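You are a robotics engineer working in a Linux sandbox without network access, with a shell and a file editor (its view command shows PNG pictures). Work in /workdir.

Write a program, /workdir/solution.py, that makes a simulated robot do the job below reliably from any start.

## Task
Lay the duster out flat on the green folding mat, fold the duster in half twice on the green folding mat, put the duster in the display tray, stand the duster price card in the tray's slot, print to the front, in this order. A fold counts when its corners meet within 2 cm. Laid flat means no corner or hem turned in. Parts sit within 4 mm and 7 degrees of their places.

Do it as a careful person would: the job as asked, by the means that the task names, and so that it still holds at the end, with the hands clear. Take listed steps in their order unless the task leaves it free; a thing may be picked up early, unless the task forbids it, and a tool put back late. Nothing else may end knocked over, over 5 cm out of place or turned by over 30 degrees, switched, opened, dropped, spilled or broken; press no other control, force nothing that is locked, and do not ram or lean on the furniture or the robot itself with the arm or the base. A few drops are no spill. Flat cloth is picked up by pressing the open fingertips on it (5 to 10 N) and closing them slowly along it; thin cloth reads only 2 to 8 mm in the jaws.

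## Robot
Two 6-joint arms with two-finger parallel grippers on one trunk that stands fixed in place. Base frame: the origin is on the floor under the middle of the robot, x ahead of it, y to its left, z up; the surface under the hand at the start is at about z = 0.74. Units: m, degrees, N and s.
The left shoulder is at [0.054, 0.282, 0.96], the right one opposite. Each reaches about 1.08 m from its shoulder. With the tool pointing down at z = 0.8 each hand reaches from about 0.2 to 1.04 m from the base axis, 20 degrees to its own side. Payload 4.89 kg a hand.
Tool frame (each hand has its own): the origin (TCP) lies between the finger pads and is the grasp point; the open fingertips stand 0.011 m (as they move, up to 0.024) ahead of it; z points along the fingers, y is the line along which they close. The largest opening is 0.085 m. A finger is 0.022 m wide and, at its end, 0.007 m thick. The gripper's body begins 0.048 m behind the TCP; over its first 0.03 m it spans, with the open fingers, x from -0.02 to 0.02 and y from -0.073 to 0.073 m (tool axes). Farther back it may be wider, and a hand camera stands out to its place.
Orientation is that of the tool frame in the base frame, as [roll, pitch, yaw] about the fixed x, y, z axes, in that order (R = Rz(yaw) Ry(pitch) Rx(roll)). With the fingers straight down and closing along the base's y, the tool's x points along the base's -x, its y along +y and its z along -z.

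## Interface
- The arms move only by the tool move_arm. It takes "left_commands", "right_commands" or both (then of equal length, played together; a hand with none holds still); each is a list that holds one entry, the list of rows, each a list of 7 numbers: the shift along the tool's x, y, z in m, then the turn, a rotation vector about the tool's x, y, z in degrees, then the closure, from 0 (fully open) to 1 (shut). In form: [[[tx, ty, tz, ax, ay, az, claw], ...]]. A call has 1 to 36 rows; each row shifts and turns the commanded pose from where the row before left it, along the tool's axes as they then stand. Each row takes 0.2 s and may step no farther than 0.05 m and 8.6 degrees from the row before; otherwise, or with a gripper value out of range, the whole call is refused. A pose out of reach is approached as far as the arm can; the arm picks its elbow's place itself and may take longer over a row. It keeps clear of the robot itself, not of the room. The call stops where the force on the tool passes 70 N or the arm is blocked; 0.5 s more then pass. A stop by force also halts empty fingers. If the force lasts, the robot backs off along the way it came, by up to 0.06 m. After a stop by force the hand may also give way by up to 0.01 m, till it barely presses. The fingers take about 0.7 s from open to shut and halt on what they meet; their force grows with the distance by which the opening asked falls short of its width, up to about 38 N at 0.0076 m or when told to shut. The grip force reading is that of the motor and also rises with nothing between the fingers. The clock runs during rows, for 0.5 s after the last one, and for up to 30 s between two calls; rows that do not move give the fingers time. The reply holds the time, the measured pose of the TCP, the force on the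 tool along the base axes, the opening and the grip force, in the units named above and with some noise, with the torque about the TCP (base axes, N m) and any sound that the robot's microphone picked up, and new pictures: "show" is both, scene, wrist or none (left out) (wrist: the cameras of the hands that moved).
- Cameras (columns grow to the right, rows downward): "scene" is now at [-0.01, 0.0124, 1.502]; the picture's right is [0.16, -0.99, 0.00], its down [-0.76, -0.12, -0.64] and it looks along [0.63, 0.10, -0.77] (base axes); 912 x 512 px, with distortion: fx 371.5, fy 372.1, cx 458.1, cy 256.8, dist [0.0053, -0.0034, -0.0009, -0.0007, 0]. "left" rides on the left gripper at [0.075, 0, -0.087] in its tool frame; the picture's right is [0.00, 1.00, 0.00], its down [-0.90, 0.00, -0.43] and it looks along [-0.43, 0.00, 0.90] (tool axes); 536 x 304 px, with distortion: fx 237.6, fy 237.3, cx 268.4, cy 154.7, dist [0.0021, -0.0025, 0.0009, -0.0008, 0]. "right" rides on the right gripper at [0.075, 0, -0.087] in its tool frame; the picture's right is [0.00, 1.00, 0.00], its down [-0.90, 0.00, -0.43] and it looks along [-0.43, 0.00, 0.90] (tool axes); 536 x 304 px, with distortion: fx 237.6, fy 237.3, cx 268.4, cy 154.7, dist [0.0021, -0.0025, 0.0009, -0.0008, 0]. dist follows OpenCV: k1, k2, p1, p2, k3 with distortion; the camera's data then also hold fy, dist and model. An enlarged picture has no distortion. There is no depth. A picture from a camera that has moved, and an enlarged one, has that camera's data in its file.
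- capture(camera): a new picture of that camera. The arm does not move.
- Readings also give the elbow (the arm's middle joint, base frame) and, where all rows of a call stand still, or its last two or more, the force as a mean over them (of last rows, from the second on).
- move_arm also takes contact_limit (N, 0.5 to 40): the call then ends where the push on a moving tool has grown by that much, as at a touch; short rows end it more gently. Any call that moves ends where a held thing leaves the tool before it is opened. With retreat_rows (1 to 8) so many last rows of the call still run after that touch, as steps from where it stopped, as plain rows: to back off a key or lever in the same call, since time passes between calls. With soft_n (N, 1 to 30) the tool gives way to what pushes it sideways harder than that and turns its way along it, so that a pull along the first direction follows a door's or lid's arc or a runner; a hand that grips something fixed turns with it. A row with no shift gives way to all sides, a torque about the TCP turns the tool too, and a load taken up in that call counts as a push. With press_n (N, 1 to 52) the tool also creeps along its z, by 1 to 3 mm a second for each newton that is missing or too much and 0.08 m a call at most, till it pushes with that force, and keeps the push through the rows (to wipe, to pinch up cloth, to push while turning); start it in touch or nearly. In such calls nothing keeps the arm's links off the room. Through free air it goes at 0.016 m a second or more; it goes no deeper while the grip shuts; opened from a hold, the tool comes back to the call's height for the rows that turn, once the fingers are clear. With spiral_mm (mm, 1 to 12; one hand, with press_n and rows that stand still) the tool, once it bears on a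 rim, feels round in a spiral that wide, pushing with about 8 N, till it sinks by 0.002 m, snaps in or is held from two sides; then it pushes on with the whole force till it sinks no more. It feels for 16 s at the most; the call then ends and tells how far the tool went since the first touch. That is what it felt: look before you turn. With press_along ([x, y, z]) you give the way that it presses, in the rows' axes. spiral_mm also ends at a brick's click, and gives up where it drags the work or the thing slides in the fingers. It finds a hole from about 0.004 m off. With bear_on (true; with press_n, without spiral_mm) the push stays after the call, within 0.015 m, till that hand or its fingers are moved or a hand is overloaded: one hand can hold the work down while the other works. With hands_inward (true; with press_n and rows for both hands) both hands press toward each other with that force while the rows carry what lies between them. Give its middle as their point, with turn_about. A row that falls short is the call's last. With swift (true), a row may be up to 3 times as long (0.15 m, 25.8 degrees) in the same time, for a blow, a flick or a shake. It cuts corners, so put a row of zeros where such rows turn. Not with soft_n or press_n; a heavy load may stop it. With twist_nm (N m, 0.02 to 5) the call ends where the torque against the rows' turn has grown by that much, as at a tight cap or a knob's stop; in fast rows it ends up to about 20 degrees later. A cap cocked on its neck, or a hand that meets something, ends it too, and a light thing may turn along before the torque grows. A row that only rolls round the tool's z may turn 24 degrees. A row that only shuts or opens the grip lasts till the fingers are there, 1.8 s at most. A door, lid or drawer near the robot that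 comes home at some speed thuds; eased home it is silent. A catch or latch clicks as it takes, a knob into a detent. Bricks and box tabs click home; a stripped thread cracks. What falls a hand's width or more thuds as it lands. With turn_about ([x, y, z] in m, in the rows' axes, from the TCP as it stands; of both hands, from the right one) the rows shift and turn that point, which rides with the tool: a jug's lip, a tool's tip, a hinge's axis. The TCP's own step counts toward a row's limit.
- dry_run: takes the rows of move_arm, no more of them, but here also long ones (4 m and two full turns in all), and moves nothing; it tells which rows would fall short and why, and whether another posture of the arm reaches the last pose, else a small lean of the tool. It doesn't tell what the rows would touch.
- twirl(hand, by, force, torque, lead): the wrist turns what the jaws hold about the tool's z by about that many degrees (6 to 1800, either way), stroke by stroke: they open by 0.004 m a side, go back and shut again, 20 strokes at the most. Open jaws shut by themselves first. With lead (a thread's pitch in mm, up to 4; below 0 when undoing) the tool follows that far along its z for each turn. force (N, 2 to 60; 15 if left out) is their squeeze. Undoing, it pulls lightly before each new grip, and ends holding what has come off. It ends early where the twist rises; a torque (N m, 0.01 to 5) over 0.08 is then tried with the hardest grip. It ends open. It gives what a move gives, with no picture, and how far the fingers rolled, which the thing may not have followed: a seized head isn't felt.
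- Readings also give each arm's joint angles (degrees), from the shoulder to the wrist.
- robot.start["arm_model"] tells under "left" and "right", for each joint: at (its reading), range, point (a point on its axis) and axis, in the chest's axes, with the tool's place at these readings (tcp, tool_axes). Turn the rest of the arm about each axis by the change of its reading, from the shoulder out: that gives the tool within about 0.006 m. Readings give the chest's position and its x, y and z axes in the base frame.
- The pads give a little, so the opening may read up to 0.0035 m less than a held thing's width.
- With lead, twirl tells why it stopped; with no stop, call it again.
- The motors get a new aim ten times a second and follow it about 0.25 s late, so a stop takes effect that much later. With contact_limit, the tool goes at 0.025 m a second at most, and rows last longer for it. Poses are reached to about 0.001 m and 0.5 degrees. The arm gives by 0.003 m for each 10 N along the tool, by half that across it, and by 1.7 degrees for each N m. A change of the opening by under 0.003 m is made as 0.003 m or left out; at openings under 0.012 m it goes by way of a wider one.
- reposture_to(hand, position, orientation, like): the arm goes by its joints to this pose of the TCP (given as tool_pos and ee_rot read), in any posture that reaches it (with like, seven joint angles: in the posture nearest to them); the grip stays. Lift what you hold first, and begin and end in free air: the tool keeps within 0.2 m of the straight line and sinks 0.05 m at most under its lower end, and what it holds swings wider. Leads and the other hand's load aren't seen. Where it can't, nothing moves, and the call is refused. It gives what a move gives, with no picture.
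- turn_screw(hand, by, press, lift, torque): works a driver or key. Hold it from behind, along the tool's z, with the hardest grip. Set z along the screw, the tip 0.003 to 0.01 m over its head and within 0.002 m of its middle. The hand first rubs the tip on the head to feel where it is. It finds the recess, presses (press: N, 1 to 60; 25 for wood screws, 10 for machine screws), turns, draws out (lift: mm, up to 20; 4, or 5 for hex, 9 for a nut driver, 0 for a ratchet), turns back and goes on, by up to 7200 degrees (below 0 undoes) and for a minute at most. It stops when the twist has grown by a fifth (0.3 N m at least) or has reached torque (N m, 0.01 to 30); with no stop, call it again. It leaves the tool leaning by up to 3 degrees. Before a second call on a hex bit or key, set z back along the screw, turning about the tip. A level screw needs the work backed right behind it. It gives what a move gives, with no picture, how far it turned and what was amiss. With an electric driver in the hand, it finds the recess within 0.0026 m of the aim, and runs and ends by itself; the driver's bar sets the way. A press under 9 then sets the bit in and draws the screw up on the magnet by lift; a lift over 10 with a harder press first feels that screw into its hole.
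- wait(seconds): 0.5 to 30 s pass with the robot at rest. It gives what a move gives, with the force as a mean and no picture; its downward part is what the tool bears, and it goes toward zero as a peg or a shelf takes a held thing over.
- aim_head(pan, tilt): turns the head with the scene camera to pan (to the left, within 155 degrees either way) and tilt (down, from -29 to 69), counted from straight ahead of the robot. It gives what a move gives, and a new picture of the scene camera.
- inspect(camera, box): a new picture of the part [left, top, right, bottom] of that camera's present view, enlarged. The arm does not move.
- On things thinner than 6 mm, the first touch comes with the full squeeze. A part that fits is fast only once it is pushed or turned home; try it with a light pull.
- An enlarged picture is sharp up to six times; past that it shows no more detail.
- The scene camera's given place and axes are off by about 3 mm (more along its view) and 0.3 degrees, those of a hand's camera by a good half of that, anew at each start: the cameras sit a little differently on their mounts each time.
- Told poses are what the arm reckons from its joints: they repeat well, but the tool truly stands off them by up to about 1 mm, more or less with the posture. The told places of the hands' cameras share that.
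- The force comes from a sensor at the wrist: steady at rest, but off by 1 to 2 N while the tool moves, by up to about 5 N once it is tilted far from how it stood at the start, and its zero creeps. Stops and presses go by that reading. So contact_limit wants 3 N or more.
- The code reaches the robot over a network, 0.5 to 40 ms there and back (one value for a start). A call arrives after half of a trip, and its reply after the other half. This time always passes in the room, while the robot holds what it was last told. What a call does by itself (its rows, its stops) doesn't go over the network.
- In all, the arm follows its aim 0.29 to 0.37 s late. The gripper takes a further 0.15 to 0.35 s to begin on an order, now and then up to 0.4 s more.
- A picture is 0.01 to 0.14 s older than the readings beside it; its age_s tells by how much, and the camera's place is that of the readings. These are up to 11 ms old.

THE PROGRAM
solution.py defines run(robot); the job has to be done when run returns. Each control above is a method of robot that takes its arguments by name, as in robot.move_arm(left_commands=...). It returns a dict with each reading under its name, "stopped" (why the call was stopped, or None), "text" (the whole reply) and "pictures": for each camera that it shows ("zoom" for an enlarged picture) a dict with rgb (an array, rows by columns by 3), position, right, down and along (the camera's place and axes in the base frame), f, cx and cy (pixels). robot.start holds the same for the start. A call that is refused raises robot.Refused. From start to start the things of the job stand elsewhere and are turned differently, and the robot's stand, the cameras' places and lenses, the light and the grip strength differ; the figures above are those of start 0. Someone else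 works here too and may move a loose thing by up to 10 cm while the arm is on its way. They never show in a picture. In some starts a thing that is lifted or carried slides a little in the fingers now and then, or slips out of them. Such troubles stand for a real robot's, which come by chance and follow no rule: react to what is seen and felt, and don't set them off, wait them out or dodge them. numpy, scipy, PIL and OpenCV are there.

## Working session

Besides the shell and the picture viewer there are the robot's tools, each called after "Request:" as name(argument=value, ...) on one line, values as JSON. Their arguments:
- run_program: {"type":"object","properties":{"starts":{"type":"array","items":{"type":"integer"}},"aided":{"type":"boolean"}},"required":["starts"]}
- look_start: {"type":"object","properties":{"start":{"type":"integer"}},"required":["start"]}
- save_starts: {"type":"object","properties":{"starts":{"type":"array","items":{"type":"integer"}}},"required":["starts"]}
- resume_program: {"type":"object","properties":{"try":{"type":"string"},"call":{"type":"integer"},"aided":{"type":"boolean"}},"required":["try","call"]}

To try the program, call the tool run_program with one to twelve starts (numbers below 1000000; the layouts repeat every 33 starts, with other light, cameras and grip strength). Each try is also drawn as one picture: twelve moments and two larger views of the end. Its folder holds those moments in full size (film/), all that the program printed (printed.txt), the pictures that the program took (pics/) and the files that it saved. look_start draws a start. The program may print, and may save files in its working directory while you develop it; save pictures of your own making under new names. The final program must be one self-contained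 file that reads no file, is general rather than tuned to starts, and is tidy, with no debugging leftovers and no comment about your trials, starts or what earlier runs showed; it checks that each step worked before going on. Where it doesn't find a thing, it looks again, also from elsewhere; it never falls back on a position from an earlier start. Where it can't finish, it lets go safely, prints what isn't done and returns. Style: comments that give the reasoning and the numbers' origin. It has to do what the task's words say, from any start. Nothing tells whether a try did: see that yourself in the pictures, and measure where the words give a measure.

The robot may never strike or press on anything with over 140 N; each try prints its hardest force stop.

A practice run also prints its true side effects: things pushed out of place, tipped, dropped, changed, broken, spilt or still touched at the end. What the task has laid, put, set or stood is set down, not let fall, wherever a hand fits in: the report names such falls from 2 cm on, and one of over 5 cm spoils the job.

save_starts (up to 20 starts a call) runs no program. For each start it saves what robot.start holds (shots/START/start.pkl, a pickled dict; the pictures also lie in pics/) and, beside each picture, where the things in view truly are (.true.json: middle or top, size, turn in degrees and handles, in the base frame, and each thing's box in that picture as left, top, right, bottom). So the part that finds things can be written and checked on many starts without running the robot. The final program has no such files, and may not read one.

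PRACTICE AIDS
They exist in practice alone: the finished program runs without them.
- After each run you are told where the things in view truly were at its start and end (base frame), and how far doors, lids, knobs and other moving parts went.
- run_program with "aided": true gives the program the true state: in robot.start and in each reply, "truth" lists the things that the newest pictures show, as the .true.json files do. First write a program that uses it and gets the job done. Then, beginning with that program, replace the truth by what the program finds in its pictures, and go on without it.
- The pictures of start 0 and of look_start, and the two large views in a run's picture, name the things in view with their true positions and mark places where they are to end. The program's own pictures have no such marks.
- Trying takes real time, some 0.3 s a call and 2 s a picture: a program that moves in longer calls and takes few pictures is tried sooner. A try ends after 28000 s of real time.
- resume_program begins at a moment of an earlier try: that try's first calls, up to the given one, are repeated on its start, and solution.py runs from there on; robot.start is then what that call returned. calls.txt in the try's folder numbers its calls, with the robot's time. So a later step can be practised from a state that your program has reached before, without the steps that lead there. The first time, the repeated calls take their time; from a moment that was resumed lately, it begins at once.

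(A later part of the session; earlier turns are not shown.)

View /workdir/view/v.png

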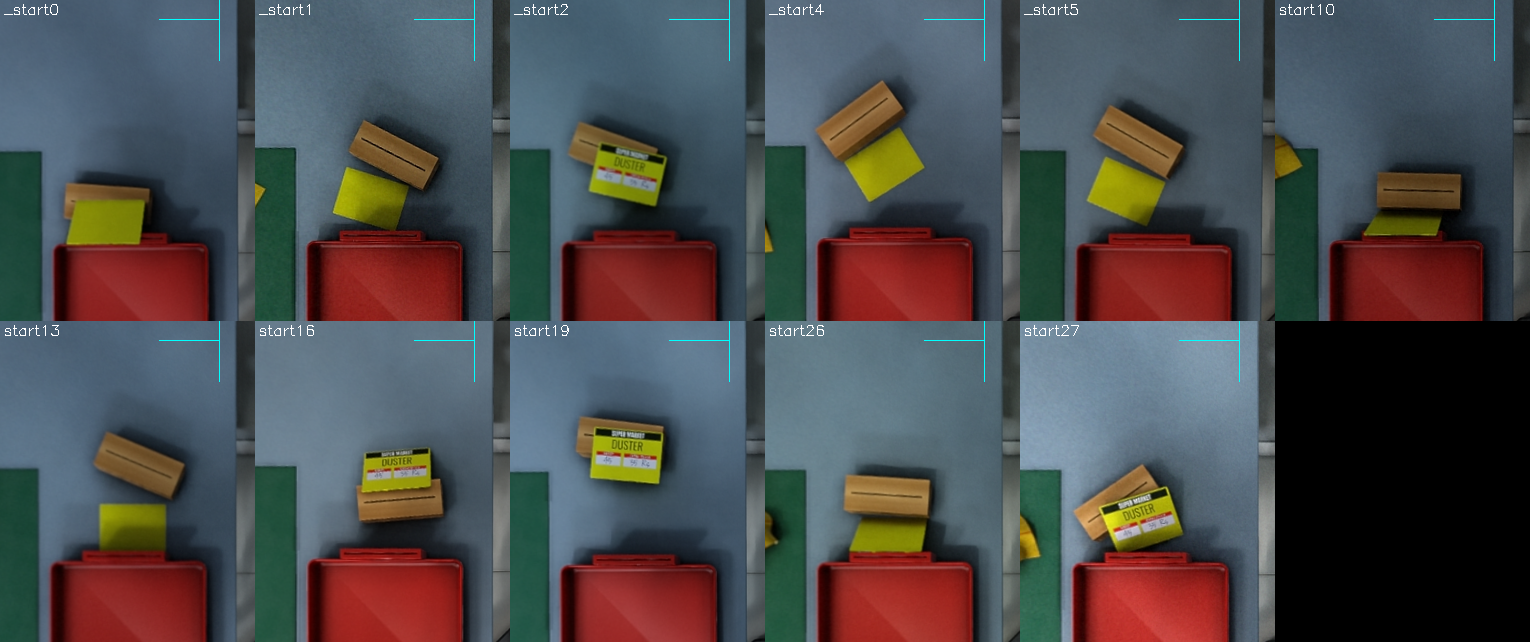

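```bash
cd /workdir; ls; wc -l src/*; cat build.sh; cat src/a1*
```

```text
__pycache__
build.sh
dev
lg.sh
pics
runs
shots
solution.py
src
src_old
start0
view
  243 src/a1.py
  128 src/a2.py
   81 src/a2b.py
  164 src/a3.py
  242 src/a4.py
  129 src/a5.py
  143 src/a6.py
  118 src/a7.py
   42 src/a8.py
 1290 total
cd /workdir; cat src/a*.py "$@" > solution.py; python3 -m py_compile solution.py
import itertools
from collections import namedtuple

import cv2
import numpy as np
from scipy import ndimage, optimize
from scipy.spatial.transform import Rotation

HANDS = ('left', 'right')
SIDE = {'left': -1, 'right': 1}
OTHER = {'left': 'right', 'right': 'left'}
X, Y, UP = np.eye(3)
ZERO = np.zeros(3)
JAW = 0.085          # largest opening
MAT_TOP = 0.742      # the given table height and the 2 mm mat
MAT = np.array([0.40, 0.39])


class Setback(Exception):
    """A step did not work, or cannot be done as things lie."""


# ---------------------------------------------------------------- geometry

def point(x, y, z=0.):
    return np.array([x, y, z], float)


def norm(v):
    return float(np.linalg.norm(v))


def unit(v):
    return np.asarray(v, float) / max(norm(v), 1e-9)


def level(v):
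    return point(v[0], v[1])


def toward(degrees):
    return point(np.cos(np.radians(degrees)), np.sin(np.radians(degrees)))


def across(v):
    """The level direction a quarter turn to the left of v."""
    return np.cross(UP, v)


def bearing(v):
    return float(np.degrees(np.arctan2(v[1], v[0])))


def wrap(degrees):
    return (degrees + 180) % 360 - 180


# A place of a hand: the TCP, the bearing that its camera looks along (the fingers close across it),
# and the lean, a level vector in degrees that points the way the fingertips lean.
Pose = namedtuple('Pose', 'at heading lean', defaults=(ZERO,))
CAMERA = point(0.075, 0, -0.087)     # in the tool frame, as given


def axes(pose):
    swing = Rotation.from_rotvec(np.radians(np.cross(pose.lean, UP)))
    return (swing * Rotation.from_euler('z', pose.heading, degrees=True)).as_matrix() @ np.diag([-1., 1., -1.])


def shifted(pose, by):
    return pose._replace(at=pose.at + by)


def tip_length(opening):
    """How far the fingertips stand ahead of the TCP: they swing forward as they close."""
    return float(np.interp(opening, [0, 0.03, 0.04, 0.06, JAW], [0.024, 0.0235, 0.0225, 0.019, 0.011]))


def to_tips(tool, opening):
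    """From the TCP to the spot under the middle of the fingertips, at the height of their lowest edge."""
    edge = 0.011 * abs(tool[2, 0]) + (0.007 + opening / 2) * abs(tool[2, 1])
    return tip_length(opening) * tool[:, 2] - edge * UP


def on_tips(spot, heading, lean=ZERO, opening=0.):
    return Pose(spot - to_tips(axes(Pose(spot, heading, lean)), opening), heading, lean)


def hand_balls(pose, opening):
    """The hand as balls (middles, radii): fingers, links, knuckles, body, camera and wrist."""
    half = opening / 2
    balls = [(0, side * y, z, r) for side in (-1, 1) for y, z, r in
             ((half + 0.002, 0.008, 0.013), (half + 0.012, -0.022, 0.018), (0.043 + half / 4, -0.063, 0.022))]
    balls = np.array(balls + [(0, 0, -0.1, 0.042), (0, 0, -0.16, 0.042), (*CAMERA, 0.03), (0, 0, -0.24, 0.06)])
    return pose.at + balls[:, :3] @ axes(pose).T, balls[:, 3]


# ---------------------------------------------------------------- moving

class Arms:
    """Readings and moves in a work frame, which is set on the mat once that is found."""

    def __init__(self, robot):
        self.robot = robot
        self.now = robot.start
        self.origin, self.frame = MAT_TOP * UP, np.eye(3)
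        self.closure = {h: float(np.clip(1 - self.width(h) / JAW, 0, 1)) for h in HANDS}

    def local(self, place):
        return (np.asarray(place, float) - self.origin) @ self.frame

    def base(self, hand):
        return self.local(np.add(self.robot.start['chest position'], self.robot.start['arm_model'][hand]['point'][0]))

    def ahead(self):
        return bearing(X @ self.frame)

    def at(self, hand):
        return self.local(self.now[hand + '_tool_pos'])

    def tool(self, hand):
        return self.frame.T @ Rotation.from_euler('xyz', self.now[hand + '_ee_rot'], degrees=True).as_matrix()

    def force(self, hand):
        return np.array(self.now[hand + '_contact_force'], float) @ self.frame

    def width(self, hand):
        return self.now[hand + '_grip_width']

    def holds(self, hand):
        """Empty jaws read 0; a single layer of cloth or the card reads 1.3 mm or more."""
        return self.closure[hand] == 1 and self.width(hand) > 0.0007

    def tips(self, hand):
        return self.at(hand) + to_tips(self.tool(hand), self.width(hand))

    def pose(self, hand):
        tool = self.tool(hand)
        lean = unit(level(tool[:, 2])) * np.degrees(np.arccos(np.clip(-tool[2, 2], -1, 1)))
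        upright = Rotation.from_rotvec(np.radians(np.cross(lean, UP))).inv().apply(tool[:, 0])
        return Pose(self.at(hand), bearing(-upright), lean)

    # The link lengths below are read off robot.start['arm_model'].

    def plane(self, hand, pose):
        """The wrist's middle, and the bearing of the plane that the long links swing in, 0.134 m beside it."""
        wrist = pose.at - 0.242 * axes(pose)[:, 2] - self.base(hand)
        return wrist, bearing(wrist) - SIDE[hand] * np.degrees(np.arcsin(0.134 / max(norm(wrist[:2]), 0.2)))

    def reaches(self, hand, pose):
        """The two long links span 0.817 m; 2 cm are kept in hand, as a straight elbow follows badly."""
        wrist, plane = self.plane(hand, pose)
        normal = toward(plane + 90)
        span = wrist + 0.1 * unit(np.cross(normal, axes(pose)[:, 2]))
        return norm(span - (span @ normal) * normal) < 0.797

    def twist(self, hand, pose):
        """About the reading of the last joint, which stops at 175 degrees either way."""
        return wrap(pose.heading - self.plane(hand, pose)[1])

    def reach(self, hand, spot, heading, lean=ZERO, opening=0., square=False, most=60):
        """The fingertips on spot, leaning away from the shoulder no more than it takes to get there.

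        With square the lean stays across the closing line, so that both fingers stand equally low."""
        out = unit(level(spot - self.base(hand)))
        if square:
            out = toward(heading) * np.sign(out @ toward(heading))
        for extra in np.arange(0, 90, 1.5):
            pose = on_tips(spot, heading, lean + extra * out, opening)
            if norm(pose.lean) > most:
                break
            if self.reaches(hand, pose):
                return pose
        raise Setback(f'a place is out of the {hand} hand\'s reach')

    def rows(self, ways, step):
        """Rows that lead the hands through their lists of poses in step, and the row that ends each leg."""
        now = {h: self.pose(h) for h in ways}
        rows, ends = {h: [] for h in ways}, []
        for leg in zip(*ways.values()):
            goal = dict(zip(ways, leg))
            turn = {h: wrap(goal[h].heading - now[h].heading) for h in ways}
            for h in ways:      # the long way round where the short one would run into the joint's stop
                turn[h] += 360 * round((self.twist(h, goal[h]) - self.twist(h, now[h]) - turn[h]) / 360)
            count = 1 + int(max(max(norm(goal[h].at - now[h].at) / step,
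                                    np.hypot(turn[h], norm(goal[h].lean - now[h].lean)) / 8) for h in ways))
            for h in ways:
                a, b = now[h], goal[h]
                track = [axes(Pose(None, a.heading + turn[h] * k, a.lean + (b.lean - a.lean) * k))
                         for k in np.linspace(0, 1, count + 1)]
                rows[h] += [[*(p.T @ (b.at - a.at) / count), *Rotation.from_matrix(p.T @ q).as_rotvec(degrees=True)]
                            for p, q in zip(track, track[1:])]
            now = goal
            ends.append(len(rows[h]))
        return rows, ends

    def send(self, rows, **options):
        commands = {h + '_commands': [[[float(x) for x in row] for row in rows[h]]] for h in rows}
        self.now = self.robot.move_arm(**commands, **options)
        for h in rows:
            self.closure[h] = rows[h][-1][6]
        for k in self.now:  #D
            if 'reach' in k: print('  REACH', k[:5], self.now[k])  #D
        return self.now['stopped']

    def move(self, ways, step=0.045, opening=None, rest=0, **options):
        """Takes each hand through its poses, with one opening or one for each; tells whether all got to the last."""
        rows, ends = self.rows(ways, step)
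        counts = np.diff([0] + ends[:-1] + [ends[-1] + rest])
        for h in ways:
            closure = self.closure[h] if opening is None else 1 - np.asarray(opening) / JAW
            closures = np.repeat(np.broadcast_to(closure, len(ends)), counts)
            rows[h] = [row + [closure] for row, closure in zip(rows[h] + [[0.] * 6] * rest, closures)]
        for first in range(0, ends[-1] + rest, 36):
            stopped = self.send({h: rows[h][first:first + 36] for h in ways}, **options)
            if stopped:
                print('  MOVE', stopped[:90])  #D
                return False
        miss = max(norm(self.at(h) - ways[h][-1].at) for h in ways)  #D
        if miss > 0.006: print('  MISS', round(miss, 3), list(ways))  #D
        return all(norm(self.at(h) - ways[h][-1].at) < 0.012 for h in ways)

    def grip(self, hands, openings, **options):
        """Runs the jaws through these openings. The hair of a shift keeps each row at 0.2 s."""
        return self.send({h: [[0.0004 * (-1) ** k, 0, 0, 0, 0, 0, 1 - opening / JAW]
                              for k, opening in enumerate(openings)] for h in hands}, **options)

    def aside(self, hand, by):
        """The present pose, shifted, and leaning more if it must."""
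        return self.reach(hand, self.tips(hand) + by, *self.pose(hand)[1:], self.width(hand), most=70)

    def rise(self, hands, by, **options):
        return self.move({h: [self.aside(h, by * UP)] for h in hands}, **options)

    def gaze(self, hand, target, distance, heading, lean=ZERO):
        """The pose whose camera has target at this distance, in the part of its picture that the fingers leave free."""
        out = unit(level(target - self.base(hand)))
        sight = unit([-0.29, 0, 1])      # in the tool frame: midway between the picture's top and the fingertips
        for extra in np.arange(0, 45, 2.):
            pose = Pose(target, heading, lean + extra * out)
            pose = shifted(pose, -axes(pose) @ (CAMERA + distance * sight))
            if self.reaches(hand, pose):
                break
        return pose
```

```bash
cd /workdir; cat src/a2.py src/a2b.py
```

```text
# ---------------------------------------------------------------- seeing

class View:
    """A picture, with its camera placed in the work frame."""

    def __init__(self, picture, arms):
        self.rgb = np.asarray(picture['rgb'], np.float32)
        self.eye = arms.local(picture['position'])
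        self.axes = np.array([picture[k] for k in ('right', 'down', 'along')]) @ arms.frame
        self.focal = np.array([picture['f'], picture.get('fy', picture['f'])])
        self.middle = np.array([picture['cx'], picture['cy']])
        self.dist = np.array(picture.get('dist', np.zeros(5)), float)

    def pixels(self, places):
        d = (np.asarray(places) - self.eye) @ self.axes.T
        x, y = np.moveaxis(np.clip(d[..., :2] / np.maximum(d[..., 2:], 1e-3), -2, 2), -1, 0)
        k1, k2, p1, p2, k3 = self.dist
        r2 = x * x + y * y
        radial = 1 + r2 * (k1 + r2 * (k2 + r2 * k3))
        bent = [x * radial + 2 * p1 * x * y + p2 * (r2 + 2 * x * x), y * radial + p1 * (r2 + 2 * y * y) + 2 * p2 * x * y]
        return np.stack(bent, -1) * self.focal + self.middle

    def colours(self, places):
        """The colours seen at a grid of places; black outside the picture."""
        at = self.pixels(places).astype(np.float32)
        return cv2.remap(self.rgb, at[..., 0], at[..., 1], cv2.INTER_LINEAR)

    def moved(self, places, origin, normal):
        """Where the lines of sight to places meet the plane through origin."""
        rays = places - self.eye
        return self.eye + rays * ((origin - self.eye) @ normal) / (rays @ normal)[..., None]


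class Patch:
    """Views from one place drawn to scale on a plane: columns run along first, rows along second."""

    def __init__(self, views, middle, half, pitch=0.001, first=X, second=Y):
        count = np.round(np.broadcast_to(half, 2) / pitch).astype(int)
        self.pitch, self.steps = pitch, np.array([first, second]) * pitch
        self.corner = middle - count @ self.steps
        cells = np.stack(np.meshgrid(*(np.arange(2 * n + 1) for n in count)), -1)
        self.places = self.place(cells)
        self.view = views[0]
        self.rgb = np.max([view.colours(self.places) for view in views], 0)
        self.r, self.g, self.b = np.moveaxis(cv2.GaussianBlur(self.rgb, (0, 0), 0.8), -1, 0)

    def place(self, cells):
        return self.corner + np.asarray(cells) @ self.steps

    def sample(self, image, places):
        cells = (np.asarray(places) - self.corner) @ np.linalg.pinv(self.steps)
        return ndimage.map_coordinates(image.astype(np.float32), [cells[..., 1], cells[..., 0]], order=1)

    # Colours are told by the channels' ratios, which shade and exposure leave alone.

    def green(self):
        return (self.g > 1.35 * self.r + 2) & (self.g > 1.08 * self.b)

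    def red(self):
        return (self.r > 1.45 * self.g + 6) & (self.r > 1.45 * self.b + 6) & (self.g < 1.6 * self.b + 6)

    def yellowish(self):
        """Duster, card and wood. A blurred edge is taken where the colour has fallen to about half."""
        yellow = np.minimum(self.r, self.g) - self.b
        near = ndimage.maximum_filter(yellow, int(0.009 / self.pitch))
        return (yellow > 0.42 * near) & (yellow > 0.25 * self.g + 4)

    def hue(self):
        """0 for red, 1 for pure yellow: wood is at 0.6, the duster at 0.8, the card at 1."""
        return (self.g - self.b) / np.maximum(self.r - self.b, 1)

    def piece(self, mask, least, low=-9, high=9, join=0.):
        """The mask's largest piece of such a hue and area, with like ones within join of it; or None."""
        closed = cv2.morphologyEx(mask.astype(np.uint8), cv2.MORPH_CLOSE, np.ones((5, 5), np.uint8))
        count, labels, stats, middles = cv2.connectedComponentsWithStats(closed)
        hue, areas = self.hue(), stats[:, 4] * self.pitch ** 2
        like = [k for k in range(1, count) if areas[k] > least / 8 and low < np.median(hue[labels == k]) < high]
        main = max(like, key=areas.__getitem__, default=0)
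        like = [k for k in like if norm(middles[k] - middles[main]) * self.pitch <= join]
        return ndimage.binary_fill_holes(np.isin(labels, like)) if areas[like].sum() > least else None

    def stripes(self):
        """How much redder than the cloth round it each place is: the duster's check reads 0.1 to 0.3."""
        hue = np.where(self.yellowish() | (self.r > self.b + 30), self.hue(), 1).clip(0, 1)
        size = np.ones((int(0.007 / self.pitch) | 1,) * 2, np.uint8)
        return cv2.morphologyEx(hue.astype(np.float32), cv2.MORPH_BLACKHAT, size)

    def outline(self, mask):
        """The places along the rim of the mask's largest piece."""
        rims = cv2.findContours(mask.astype(np.uint8), cv2.RETR_EXTERNAL, cv2.CHAIN_APPROX_NONE)[0]
        return self.place(max(rims, key=cv2.contourArea)[:, 0]) if rims else np.zeros((0, 3))

    def fit(self, mask, model, starts):
        """The parameters with which the points of model cast the mask's convex outline, and the mean miss.

        The two outlines are compared by how far they reach in each of 48 directions."""
        first, second = self.steps / self.pitch
        fan = np.array([np.cos(a) * first + np.sin(a) * second for a in np.arange(48) * np.pi / 24]).T
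        seen = (self.places[mask] @ fan).max(0)

        def miss(values):
            return (self.view.moved(model(*values), self.corner, np.cross(first, second)) @ fan).max(0) - seen
        best = min((optimize.least_squares(miss, start, loss='cauchy', f_scale=2 * self.pitch, x_scale='jac')
                    for start in starts), key=lambda result: result.cost)
        return best.x, float(np.abs(best.fun).mean())


def bounding_box(places):
    """Middle, sides and bearing (within 45 degrees) of the smallest rectangle round these places."""
    middle, sides, turn = cv2.minAreaRect(places[:, :2].astype(np.float32))
    quarters = round(turn / 90)
    return point(*middle), np.roll(sides, quarters), turn - 90 * quarters


def find_mat(view, near, half):
    """The mat's middle and the bearing of the side that the tray stands at, or None."""
    patch = Patch([view], near, half, 0.003)
    rim = patch.outline(ndimage.binary_opening(patch.green(), iterations=2))
    if len(rim) < 100:
        return None
    middle, sides, turn = bounding_box(rim)
    beside = np.linalg.norm(patch.places - middle, axis=-1) < 0.5
    tray = ndimage.binary_opening(patch.red() & beside, iterations=4)
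    if np.abs(sides - MAT.mean()).max() > 0.025 or tray.sum() * patch.pitch ** 2 < 0.01:
        return None
    return middle, turn + 90 * round((bearing(patch.places[tray].mean(0) - middle) - turn) / 90)


# Sizes of the things, with heights counted from the mat's top. The table is 2 mm lower.
TABLE, RIM, SLOT_TOP, STAND_TOP = -0.002, 0.027, 0.048, 0.022
SLOT_BACK, SLOT_LENGTH, SLOT_DEPTH = 0.116, 0.101, 0.018
CARD_LENGTH, CARD_HEIGHT, CARD_TOP = 0.098, 0.072, 0.076
Thing = namedtuple('Thing', 'at turn')


def box(xs, ys, zs):
    return np.array([(x, y, z) for x in xs for y in ys for z in zs], float)


def placed(shape, thing):
    along = toward(thing.turn)
    return thing.at + shape @ np.array([along, across(along), UP])


TRAY = np.vstack([box((-0.11, 0.11), (-0.1, 0.1), (TABLE, RIM)), box((-0.1, 0.1), (-0.11, 0.11), (TABLE, RIM)),
                  box((-0.107, 0.107), (-0.107, 0.107), (TABLE, RIM)),
                  box((-0.055, 0.055), (0.11, 0.122), (TABLE, SLOT_TOP))])
STAND = box((-0.06, 0.06), (-0.025, 0.025), (TABLE, STAND_TOP))
STANDING_CARD = box((-CARD_LENGTH / 2, CARD_LENGTH / 2), (0,), (STAND_TOP, CARD_TOP))


def locate(patch, mask, shape, turns, within):
    """The upright thing of this shape that casts the mask, or None."""
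    if mask is None:
        return None
    x, y, _ = patch.places[mask].mean(0)
    (x, y, turn), miss = patch.fit(mask, lambda x, y, turn: placed(shape, Thing(point(x, y), turn)),
                                   [(x, y, turn) for turn in turns])
    return Thing(point(x, y), turn) if miss < within else None


def find_tray(views, near):
    """The tray's middle and turn; its slot is at the back, a quarter turn to the left of that."""
    patch = Patch(views, near + RIM * UP, 0.3, 0.002)
    return locate(patch, patch.piece(ndimage.binary_opening(patch.red()), 0.004), TRAY, (0, 90, 180, 270), 0.005)


def tray_stays(view, tray):
    """Whether the red in a view that shows only part of the tray still lies within its known outline."""
    patch = Patch([view], tray.at + RIM * UP, 0.25, 0.002)
    outline = view.moved(placed(TRAY, tray), patch.corner, UP)
    fan = np.array([toward(a) for a in range(0, 360, 15)]).T
    red = patch.places[ndimage.binary_opening(patch.red(), iterations=2)]
    astray = ((red @ fan - (outline @ fan).max(0)).max(1) > 0.012).sum() * patch.pitch ** 2
    print('  tray red', len(red) * patch.pitch ** 2, astray)  #D
    return astray < 5e-4


def find_stand(views, near):
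    patch = Patch(views, near + STAND_TOP * UP, 0.3, 0.0015)
    yellow = np.minimum(patch.r, patch.g) - patch.b
    wood = ndimage.binary_opening((yellow > 0.25 * patch.g + 2) & (abs(patch.hue() - 0.65) < 0.22), iterations=2)
    # The card may cut the stand's picture in two.
    stand = locate(patch, patch.piece(wood, 0.0015, 0.45, 0.69, join=0.08), STAND, (-60, 0, 60), 0.007)
    return stand and Thing(stand.at, wrap(2 * stand.turn) / 2)


def card_mask(patch):
    """The card is yellow all round its print."""
    return patch.piece(patch.yellowish() & (patch.hue() > 0.9), 5e-4)


def find_slot(view, tray):
    """The two ends of as much of the tray's slot as is in view: a thin dark line with red on both sides."""
    along = toward(tray.turn)
    patch = Patch([view], placed(point(0, SLOT_BACK, SLOT_TOP), tray), (0.066, 0.014), 0.0003, along, across(along))
    redness, red, places = patch.r - patch.g, patch.red(), patch.places[7:-7]      # the banks are 7 rows off
    banks = np.minimum(redness[:-14], redness[14:])
    contrast = np.where(red[:-14] & red[14:], 1 - redness[7:-7] / np.maximum(banks, 1), 0)
    dark = ndimage.binary_opening(contrast > max(0.45 * np.percentile(contrast.max(0), 70), 0.1), np.ones((1, 9)))
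    row = np.argmax(ndimage.uniform_filter1d(dark.sum(1), 5))
    dark[np.abs(np.arange(len(dark)) - row) > 8] = False
    if dark.any(0).sum() * patch.pitch < 0.04:
        return None
    middle, way, _ = line_through(places.swapaxes(0, 1)[dark.T])
    run = (places[dark] - middle) @ way
    return middle + np.outer((run.min(), run.max()), way)
```

```bash
cd /workdir; cat src/a3.py src/a4.py
```

```text
DUSTER = 0.317       # its side
CHECK = 0.059        # the pitch of its five red lines each way
MARGIN = 0.04        # from the outer lines to the hems
CLOTH = 0.002        # the height of one layer
# Corners and hems are counted round from the front left; hem k runs from corner k to the next.
CORNERS = np.array([(-1, -1, 0), (1, -1, 0), (1, 1, 0), (-1, 1, 0)]) * DUSTER / 2
FRONT, RIGHT, BACK, LEFT = range(4)
Corner = namedtuple('Corner', 'at inward merit')


def line_through(places):
    """A point of the best line, its direction from the first place to the last, and the scatter about it."""
    middle = places.mean(0)
    _, spread, directions = np.linalg.svd(places - middle, full_matrices=False)
    return middle, directions[0] * np.sign(directions[0] @ (places[-1] - places[0])), spread[1] / len(places) ** 0.5


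class Duster:
    """The duster as one patch shows it."""

    def __init__(self, patch, mask):
        self.patch, self.mask = patch, mask
        self.stripes = patch.stripes() * ndimage.binary_erosion(mask, iterations=2)
        self.cells = patch.places[mask]
        self.middle, self.area = self.cells.mean(0), mask.sum() * patch.pitch ** 2
        rim = ndimage.gaussian_filter1d(patch.outline(mask), 1.5, axis=0, mode='wrap')
        way = np.r_[0, np.cumsum(np.linalg.norm(np.diff(rim, axis=0), axis=1))]
        self.rim = np.stack([np.interp(np.arange(0, way[-1], 0.002), way, c) for c in rim.T], 1)     # every 2 mm
        self.square = self.check()
        self.ends, self.bows = self.quadrangle()

    def inward(self, place, radius=0.04):
        near = np.linalg.norm(self.cells - place, axis=1) < radius
        return unit(level(self.cells[near].mean(0) - place))

    def corner(self, k):
        """A true corner is square, has straight hems, and a red line meets each hem some 0.04 m from it."""
        tip = self.rim[k]
        hems = [line_through(self.rim.take(k + side * np.arange(3, 21), axis=0, mode='wrap')) for side in (-1, 1)]
        a, b = hems[0][1], hems[1][1]
        angle = np.degrees(np.arccos(np.clip(a @ b, -1, 1)))
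        blunt = max(abs(across(d) @ (tip - p)) for p, d, _ in hems)
        shape = np.exp(-((angle - 92) / 35) ** 2 - ((hems[0][2] + hems[1][2]) / 0.003) ** 2 - (blunt / 0.007) ** 2)
        reach, run = np.linspace(0.031, 0.043, 13)[:, None, None], np.linspace(0.005, 0.04, 18)[:, None]
        check = min(self.patch.sample(self.stripes, tip + reach * p + run * q).mean(1).max() for p, q in ((a, b), (b, a)))
        return Corner(tip, self.inward(tip), shape * (0.4 + 0.6 * min(check / 0.08, 1)))

    def corners(self):
        """Every place where the outline juts out, with its merit (0 to 1) as a corner of the cloth."""
        jut = np.linalg.norm(self.rim - (np.roll(self.rim, 10, 0) + np.roll(self.rim, -10, 0)) / 2, axis=1)
        outside = self.patch.sample(ndimage.uniform_filter(self.mask.astype(float), int(0.03 / self.patch.pitch)), self.rim) < 0.46
        peaks = (jut == ndimage.maximum_filter1d(jut, 17, mode='wrap')) & (jut > 0.004) & outside
        return [self.corner(k) for k in np.flatnonzero(peaks)]

    def handles(self, ahead, tried):
        """The two places, for the left hand and the right, that are most likely the ends of one hem.

        The arms would cross if the line between them pointed too near ahead. At first a pair that needs little
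        turning is preferred; later any will do, except the one just tried."""
        def worth(pair):
            a, b = pair
            span, line = norm(b.at - a.at), unit(b.at - a.at)
            one_sided = abs(np.sign((self.cells - a.at) @ across(line)).mean())
            again = all(any(norm(level(c.at - place)) < 0.06 for place in tried) for c in pair)
            return (a.merit + b.merit + 0.4 * one_sided + 8 * min(span, 0.3) - 30 * max(span - DUSTER - 0.02, 0)
                    - 30 * max(0.16 - span, 0) - (0.4 if tried else 1.5) * (1 - line[0]) - 1.5 * again)
        pairs = [(a, b) for a, b in itertools.permutations(self.corners(), 2)
                 if -170 < wrap(bearing(b.at - a.at) - ahead) < -20]
        if not pairs:
            raise Setback('the duster shows no two corners')
        return max(pairs, key=worth)

    def check(self):
        """Where the duster would lie if it were flat, going by the turn and the phase of its check."""
        weights = (self.stripes[self.mask] - 0.04).clip(0)
        cells, weights = self.cells[weights > 0], weights[weights > 0]

        def wave(turn):
            return weights @ np.exp(2j * np.pi * (cells @ toward(turn)) / CHECK)
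        turn = max(np.arange(-45., 45), key=lambda turn: abs(wave(turn)) + abs(wave(turn + 90)))
        middle = ZERO
        for along in (turn, turn + 90):
            seen = self.rim @ toward(along)
            line = np.angle(wave(along)) * CHECK / (2 * np.pi)
            middle = middle + toward(along) * (line + CHECK * round(((seen.min() + seen.max()) / 2 - line) / CHECK))
        return Thing(middle, turn)

    def quadrangle(self):
        """The outline's farthest places along the check's diagonals, in the order of CORNERS, and how far each side bows."""
        picks = [np.argmax(self.rim @ toward(self.square.turn + bearing(corner))) for corner in CORNERS]
        ends, bows = self.rim[picks], []
        for a, b in zip(picks, np.roll(picks, -1)):
            arcs = [np.arange(p, p + (q - p) % len(self.rim) + 1) for p, q in ((a, b), (b, a))]
            side = self.rim.take(min(arcs, key=len), axis=0, mode='wrap')
            bows.append(np.abs((side - self.rim[a]) @ across(unit(self.rim[b] - self.rim[a]))).max())
        return ends * [1, 1, 0], np.array(bows)

    def folds(self):
        """0, 1 or 2 if the duster lies neatly flat, folded once from side to side, or folded twice; else None.

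        The least that turns in at a corner or hem is some 0.02 m; layers 0.02 m out of line widen a fold by 0.01 m."""
        sides = np.linalg.norm(np.roll(self.ends, -1, 0) - self.ends, axis=1)
        miss = np.linalg.norm(placed(CORNERS, self.square) - self.ends, axis=1).max()
        if sides.min() > 0.3 and sides.max() < DUSTER + 0.015 and miss < 0.012 and self.bows.max() < 0.011:
            return 0
        # Folded, the cloth fills the box round it; only the ends of a fold may be rounded.
        flat = placed(self.rim - self.square.at, Thing(ZERO, -self.square.turn))[:, :2]
        low, high = np.percentile(flat, (8, 92), axis=0)
        half, whole = abs(high - low - DUSTER / 2 + 0.002) < 0.012, abs(high - low - DUSTER) < 0.012
        if not half[0] or self.area < 0.93 * np.prod(high - low) or self.bows[LEFT] > 0.012:
            return None
        if whole[1]:
            return 1
        return 2 if half[1] and sides.min() > 0.14 and self.bows.max() < 0.016 else None

    def gap(self):
        """How far the top layer's back left corner lies short of those under it, going by its outer red lines."""
        right = toward(self.square.turn)
        back = across(right)
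        near = self.rim[np.linalg.norm(self.rim - self.ends[3], axis=1) < 0.06]
        corner = right * np.percentile(near @ right, 5) + back * np.percentile(near @ back, 95)
        offsets = np.linspace(0.025, 0.075, 51)
        return np.hypot(self.red_line(corner - 0.02 * back, -0.05 * back, offsets) - MARGIN,
                        self.red_line(corner + 0.07 * right, -0.05 * right, offsets) - MARGIN)

    def red_line(self, near, along, offsets):
        """Which of these offsets, to the left of the stretch from near along a way, has the most red on it."""
        run = np.linspace(0, 1, 25)[:, None] * along
        return max(offsets, key=lambda offset: self.patch.sample(self.stripes, near + offset * across(unit(along)) + run).mean())

    def crossing(self, side, share=0.5):
        """Where a red line meets this side of the outline, at about that share of its length; and the way inward."""
        inward = toward(self.square.turn + 90 * (side + 1))
        near = self.ends[side] + share * (self.ends[(side + 1) % 4] - self.ends[side])
        near = near + across(inward) * self.red_line(near + 0.01 * inward, 0.05 * inward, np.linspace(-0.02, 0.02, 41))
        return self.edge(near, inward), inward

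    def edge(self, near, inward):
        """Where the line through near, along inward, meets the outline."""
        rim = self.rim[np.linalg.norm(self.rim - near, axis=1) < 0.035] - near
        if not len(rim):
            raise Setback('the duster has no straight edge where one should be')
        return near + inward * (rim[np.argsort(np.abs(rim @ across(inward)))[:8]] @ inward).mean()

    def offset(self, view, place):
        """How far outline and check round place lie, in a close view, from where they were seen; None if gone."""
        close = Patch([view], point(*place[:2], CLOTH), 0.05)
        cloth = ndimage.binary_closing(np.pad(close.yellowish(), 3, 'edge'), iterations=2)[3:-3, 3:-3]
        now = np.dstack([cloth, 2 * close.stripes() * cloth]).astype(np.float32)
        then = np.dstack([self.patch.sample(image, close.places) for image in (self.mask, 2 * self.stripes)])
        now, then = (cv2.GaussianBlur(image, (0, 0), 1.5) for image in (now, then))
        play = 16       # mm
        misfit = cv2.matchTemplate(now, then[play:-play, play:-play], cv2.TM_SQDIFF) / (101 - 2 * play) ** 2
        shifts = np.moveaxis(np.mgrid[-play:play + 1, -play:play + 1], 0, -1)[..., ::-1]
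        best = np.unravel_index(np.argmin(misfit + 1e-5 * (shifts ** 2).sum(-1)), misfit.shape)
        print('  offset', shifts[best], round(float(misfit[best]), 3))  #D
        return shifts[best] @ close.steps if misfit[best] < 0.1 else None


def find_duster(patch):
    mask = patch.piece(patch.yellowish(), 0.004, 0.67, 0.93)
    return None if mask is None else Duster(patch, mask)


# ---------------------------------------------------------------- looking round, and the hands' basic moves

Grasp = namedtuple('Grasp', 'spot heading lean swing', defaults=(ZERO, 0.))


class Hands(Arms):
    def __init__(self, robot):
        super().__init__(robot)
        self.tray = self.stand = None
        self.span, self.grips = 0., {}
        self.mount = {}      # each hand's camera in its tool frame
        for h in HANDS:
            view = View(robot.start['pictures'][h], self)
            view.eye, view.axes = (view.eye - self.at(h)) @ self.tool(h), view.axes @ self.tool(h)
            self.mount[h] = view

    def zoom(self, hand, places):
        """An enlarged view of these places from the hand's camera."""
        camera = self.mount[hand]
        at = camera.pixels((np.asarray(places) - self.at(hand)) @ self.tool(hand))
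        size = np.array(camera.rgb.shape[1::-1])
        low = np.clip(at.min(0), 0, size - 20)
        high = np.clip(at.max(0), low + 20, size)
        picture = self.robot.inspect(camera=hand, box=[int(x) for x in (*low, *high)])['pictures']['zoom']
        keep(self, picture)  #D
        return View(picture, self)

    def shown(self, hand):
        keep(self, self.now['pictures'][hand])  #D
        return View(self.now['pictures'][hand], self)

    def set_frame(self, middle, turn):
        self.origin = self.origin + self.frame @ middle
        self.frame = self.frame @ Rotation.from_euler('z', turn, degrees=True).as_matrix()

    def find_work(self):
        """Sets the work frame on the mat: x toward the tray, y away from the table's front."""
        picture = self.robot.start['pictures']['scene']
        for pan in (0, -35, 35, -70, 70, None):
            mat = find_mat(View(picture, self), point(0.65, 0), (0.6, 1.0))
            if mat or pan is None:
                break
            # The hands may be in the way, so they are drawn back before the head looks round.
            self.move({h: [Pose(point(0.35, -SIDE[h] * 0.5, 0.35), -SIDE[h] * 30)] for h in HANDS})
            picture = self.robot.aim_head(pan=pan, tilt=45)['pictures']['scene']
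        if not mat:
            raise Setback('the green mat is nowhere to be seen')
        self.set_frame(*mat)
        self.near, self.far = sorted(HANDS, key=lambda h: norm(self.base(h)))
        self.look_out(show='wrist')
        mat = find_mat(self.shown(self.near), ZERO, 0.5)
        print('mat', mat)  #D
        if mat and norm(mat[0]) < 0.03:
            self.set_frame(*mat)

    def facing(self, hand, place):
        """The side of the mat that the hand looks along when it looks away from its shoulder."""
        return 90 * round(bearing(place - self.base(hand)) / 90)

    def look_out(self, **options):
        """One hand goes high over the mat and the other over the tray's side of it, leaning clear of the first."""
        mat, side = point(0, 0.01), point(0.32, 0.03)
        lean = ZERO if self.far == 'right' else 25 * Y
        self.move({self.near: [self.gaze(self.near, mat, 0.58, self.facing(self.near, mat))],
                   self.far: [self.gaze(self.far, side, 0.55, self.facing(self.far, side), lean)]},
                  opening=JAW, rest=1, **options)

    def survey(self):
        """Finds the duster, and notes where tray and card stand are now."""
        self.look_out()
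        beside = [self.zoom(self.far, box((0.08, 0.52), (-0.25, 0.38), (0,)))]
        self.tray = find_tray(beside, point(0.33, 0)) or self.tray
        self.stand = find_stand(beside, point(0.33, 0.1)) or self.stand
        # Two halves, one after the other along the picture's short side, give about 1 mm a pixel.
        along = toward(self.facing(self.near, ZERO))
        views = [self.zoom(self.near, placed(box(part, (-0.25, 0.25), (0,)), Thing(ZERO, bearing(along))))
                 for part in ((-0.24, 0.04), (0.03, 0.33))]
        duster = find_duster(Patch(views, point(0, 0.03, CLOTH), 0.32))
        seen(self, duster, views)  #D
        if duster and duster.middle[0] < 0.19:
            return duster
        # Else it is on the tray's side, or farther off: then it is found in the cameras' whole pictures first.
        for hand in (self.far, self.near):
            whole = View(self.robot.capture(camera=hand)['pictures'][hand], self)
            rough = find_duster(Patch([whole], point(0.1, 0.05, 4 * CLOTH), (0.55, 0.4), 0.002))
            if rough:
                views = [self.zoom(hand, np.vstack([rough.rim - 0.04, rough.rim + 0.04]) * [1, 1, 0])]
                duster = find_duster(Patch(views, rough.middle, 0.25)) or rough
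                seen(self, duster, views, 'tray')  #D
                return duster
        raise Setback('the duster is nowhere to be seen')

    def clearance(self, pose, opening):
        """The hand's distance from tray, card and stand, and from the goods beyond the mat's other side."""
        middles, radii = hand_balls(pose, opening)
        blocks = [(Thing(point(-0.46, 0), 0), point(0.2, 0.6, 0.11))]
        if self.tray:
            slot = Thing(placed(SLOT_BACK * Y, self.tray), self.tray.turn)
            blocks += [(Thing(placed(0.108 * toward(a), self.tray), self.tray.turn + a), point(0.003, 0.11, RIM))
                       for a in (0, 90, 180, 270)] + [(slot, point(0.055, 0.006, SLOT_TOP))]
        if self.stand:
            blocks += [(self.stand, point(0.06, 0.025, STAND_TOP)), (self.stand, point(0.05, 0.003, CARD_TOP))]
        gaps = []
        for thing, half in blocks:
            along = toward(thing.turn)
            outside = np.abs((middles - thing.at) @ np.array([along, across(along), UP]).T) - half
            gaps.append((np.linalg.norm(outside.clip(0), axis=1) - radii).min())
        return min(gaps)

    def stance(self, hand, grasp, opening, play=0):
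        """The pose for a grasp: either way round, turned by up to play and tilted as reach and neighbours ask."""
        options = []
        for turn in np.arange(-play, play + 1, 15):
            for heading in (grasp.heading + turn, grasp.heading + turn + 180):
                for tilt in (0, 10, -10, 20, -20, 30, -30):
                    try:
                        pose = self.reach(hand, grasp.spot, heading, grasp.lean + tilt * toward(heading), opening,
                                          square=opening > 0, most=max(45, norm(grasp.lean) + 8))
                    except Setback:
                        continue
                    twist, gap = self.twist(hand, pose), self.clearance(pose, opening)
                    wound = max(abs(twist), abs(twist + grasp.swing - turn))
                    if wound < 155 and gap > -0.002:
                        cost = (norm(pose.lean - grasp.lean) + 0.6 * abs(turn) + 3000 * max(0.008 - gap, 0)
                                + 0.3 * max(wound - 115, 0) + 0.02 * abs(twist - self.twist(hand, self.pose(hand))))
                        options.append((cost, len(options), pose))
        if not options:
            raise Setback(f'the {hand} hand cannot get at the duster there')
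        return min(options)[2]

    def close_in(self, duster, spots, poses, opening):
        """Hovers over the spots and looks: gives how far off the close views show them."""
        self.move({h: [self.reach(h, spots[h] - 0.1 * axes(p)[:, 2] + 0.01 * UP, *p[1:], opening, most=70)]
                   for h, p in poses.items()}, opening=opening, rest=1, show='wrist')
        offsets = {h: duster.offset(self.shown(h), spots[h]) for h in poses}
        if any(offset is None for offset in offsets.values()):
            raise Setback('the duster no longer lies where it was seen')
        return offsets

    def touch_down(self, poses, opening):
        """The last rows are short, as the arm cuts corners and the cloth may lie higher than thought."""
        if not self.move({h: [shifted(p, z * UP) for z in (0.03, 0.01, 0)] for h, p in poses.items()}, opening=opening):
            raise Setback('a hand did not get down to the duster')

    def squeeze(self, hands, opening, force):
        """Presses the open fingertips on, shuts them in 2 s and lifts a little; gives the hands that hold nothing."""
        stopped = self.grip(hands, [opening] * 5 + list(np.linspace(opening, 0, 11)[1:]) + [0] * 3, press_n=force)
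        for _ in range(2):      # a pleat that gives way between the pads ends the call early
            if stopped or max(self.width(h) for h in hands) > 0.012:
                stopped = self.grip(hands, [0] * 6, press_n=force)
        if not self.rise(hands, 0.012):      # so does one that is drawn thin as it is lifted
            self.rise(hands, 0.008)
        print(' squeeze', [self.width(h) for h in hands])  #D
        return [h for h in hands if self.width(h) < 0.0011]

    def pinch(self, duster, grasps, opening, force, play=0):
        """Pinches the duster up at each grasp. After a miss the hand tries wider and farther in."""
        poses = {h: self.stance(h, grasp, opening, play) for h, grasp in grasps.items()}
        print(' stance', *[(h, round(p.heading), p.lean[:2].round()) for h, p in poses.items()])  #D
        offsets = self.close_in(duster, {h: grasp.spot for h, grasp in grasps.items()}, poses, opening)
        poses = {h: shifted(poses[h], offsets[h]) for h in poses}
        for _ in range(3):
            self.touch_down(poses, opening)
            empty = self.squeeze(list(poses), opening, force)
            if not empty:
                return
            poses = {h: shifted(poses[h], 0.01 * toward(grasps[h].heading) + 0.004 * UP) for h in empty}
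            opening = min(opening + 0.01, 0.075)
        raise Setback('the duster could not be pinched up')

    def line(self):
        """The middle of the line from the left hand's fingertips to the right one's, and its bearing."""
        left, right = (self.tips(h) for h in HANDS)
        return (left + right) / 2, bearing(right - left)

    def lift(self, height, span=None, **options):
        """Notes how the hands hold the duster, relative to that line, and lifts it."""
        (x, y, _), turn = self.line()
        self.span = span or norm(level(self.tips('right') - self.tips('left')))
        self.grips = {h: self.pose(h).heading - turn for h in HANDS}
        self.carry([(x, y, height, turn)], **options)

    def holding(self, hand, station, splay, lean):
        """The hand's pose with that line at a station (x, y, z, bearing); splay leans the fingers toward each other."""
        *middle, turn = station
        along = SIDE[hand] * toward(turn)
        return self.reach(hand, middle + along * self.span / 2, self.grips[hand] + turn, lean - splay * along)

    def carry(self, stations, splay=0, lean=ZERO, step=0.03, **options):
        """Takes the line through stations. The fingers lean as asked, or less where tray or card are in the way."""
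        def poses(station):
            options = [[self.holding(h, station, splay, share * lean) for h in HANDS] for share in np.linspace(1, 0, 6)]
            return max(options, key=lambda pair: min(0.006, *(self.clearance(pose, 0.03) for pose in pair)))
        arrived = self.move(dict(zip(HANDS, zip(*map(poses, stations)))), step, **options)
        if not all(self.holds(h) for h in HANDS):
            raise Setback('the duster slipped from the fingers')
        if not arrived:
            raise Setback('the hands could not follow their way')

    def tauten(self, tension, most):
        """Moves the hands apart till the cloth between them pulls with tension, or they are most apart."""
        line = unit(level(self.tips('right') - self.tips('left')))

        def pull(more):
            self.move({h: [shifted(self.pose(h), SIDE[h] * line * more / 2)] for h in HANDS}, rest=2)
            trace.append(f"{(self.tips('right') - self.tips('left')) @ line:.3f}:{(self.force('left') - self.force('right')) @ line / 2:.1f}")  #D
            return (self.force('left') - self.force('right')) @ line / 2
        # The readings' zero creeps, so it is taken anew where giving slack no longer lowers them.
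        zero = (self.force('left') - self.force('right')) @ line / 2
        for _ in range(4):
            if zero < 0.8:
                break
            before, zero = zero, pull(-0.008)
            if before - zero < 0.5:
                break
        felt = 0.
        for _ in range(16):
            self.span = (self.tips('right') - self.tips('left')) @ line
            if abs(felt - tension) < 0.8 or (felt < tension and self.span > most):
                break
            more = 0.01 if felt < 0.4 else 0.004 if felt < tension else -min(0.001 * (1 + felt - tension), 0.01)
            felt = pull(more) - zero
        print(' taut', round(zero, 1), *trace); trace.clear()  #D

    def let_go(self, hands, opening):
        self.grip(hands, [opening] * 3)
        self.move({h: [self.aside(h, by * UP - 0.03 * self.tool(h)[:, 2]) for by in (0, 0.06)] for h in hands})

    def stroke(self, poses, ways, force, opening=0., pace=0.03):
        """Presses the fingertips on the cloth and draws them along ways, at pace m a second."""
        self.touch_down(poses, opening)
        count = min(int(max(norm(way) for way in ways.values()) / (0.2 * pace)) + 2, 29)
        rows = {}
        for h, way in ways.items():
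            shift = way @ self.tool(h)
            # Rows that all but stand still give the pressure time to build, and the arm time to arrive.
            rows[h] = [[*step, 0, 0, 0, 1 - opening / JAW] for step in
                       [unit(shift) * 0.0002] * 5 + [shift / count] * count + [unit(shift) * 0.0002] * 2]
        self.send(rows, press_n=force)
        self.rise(poses, 0.05)
```

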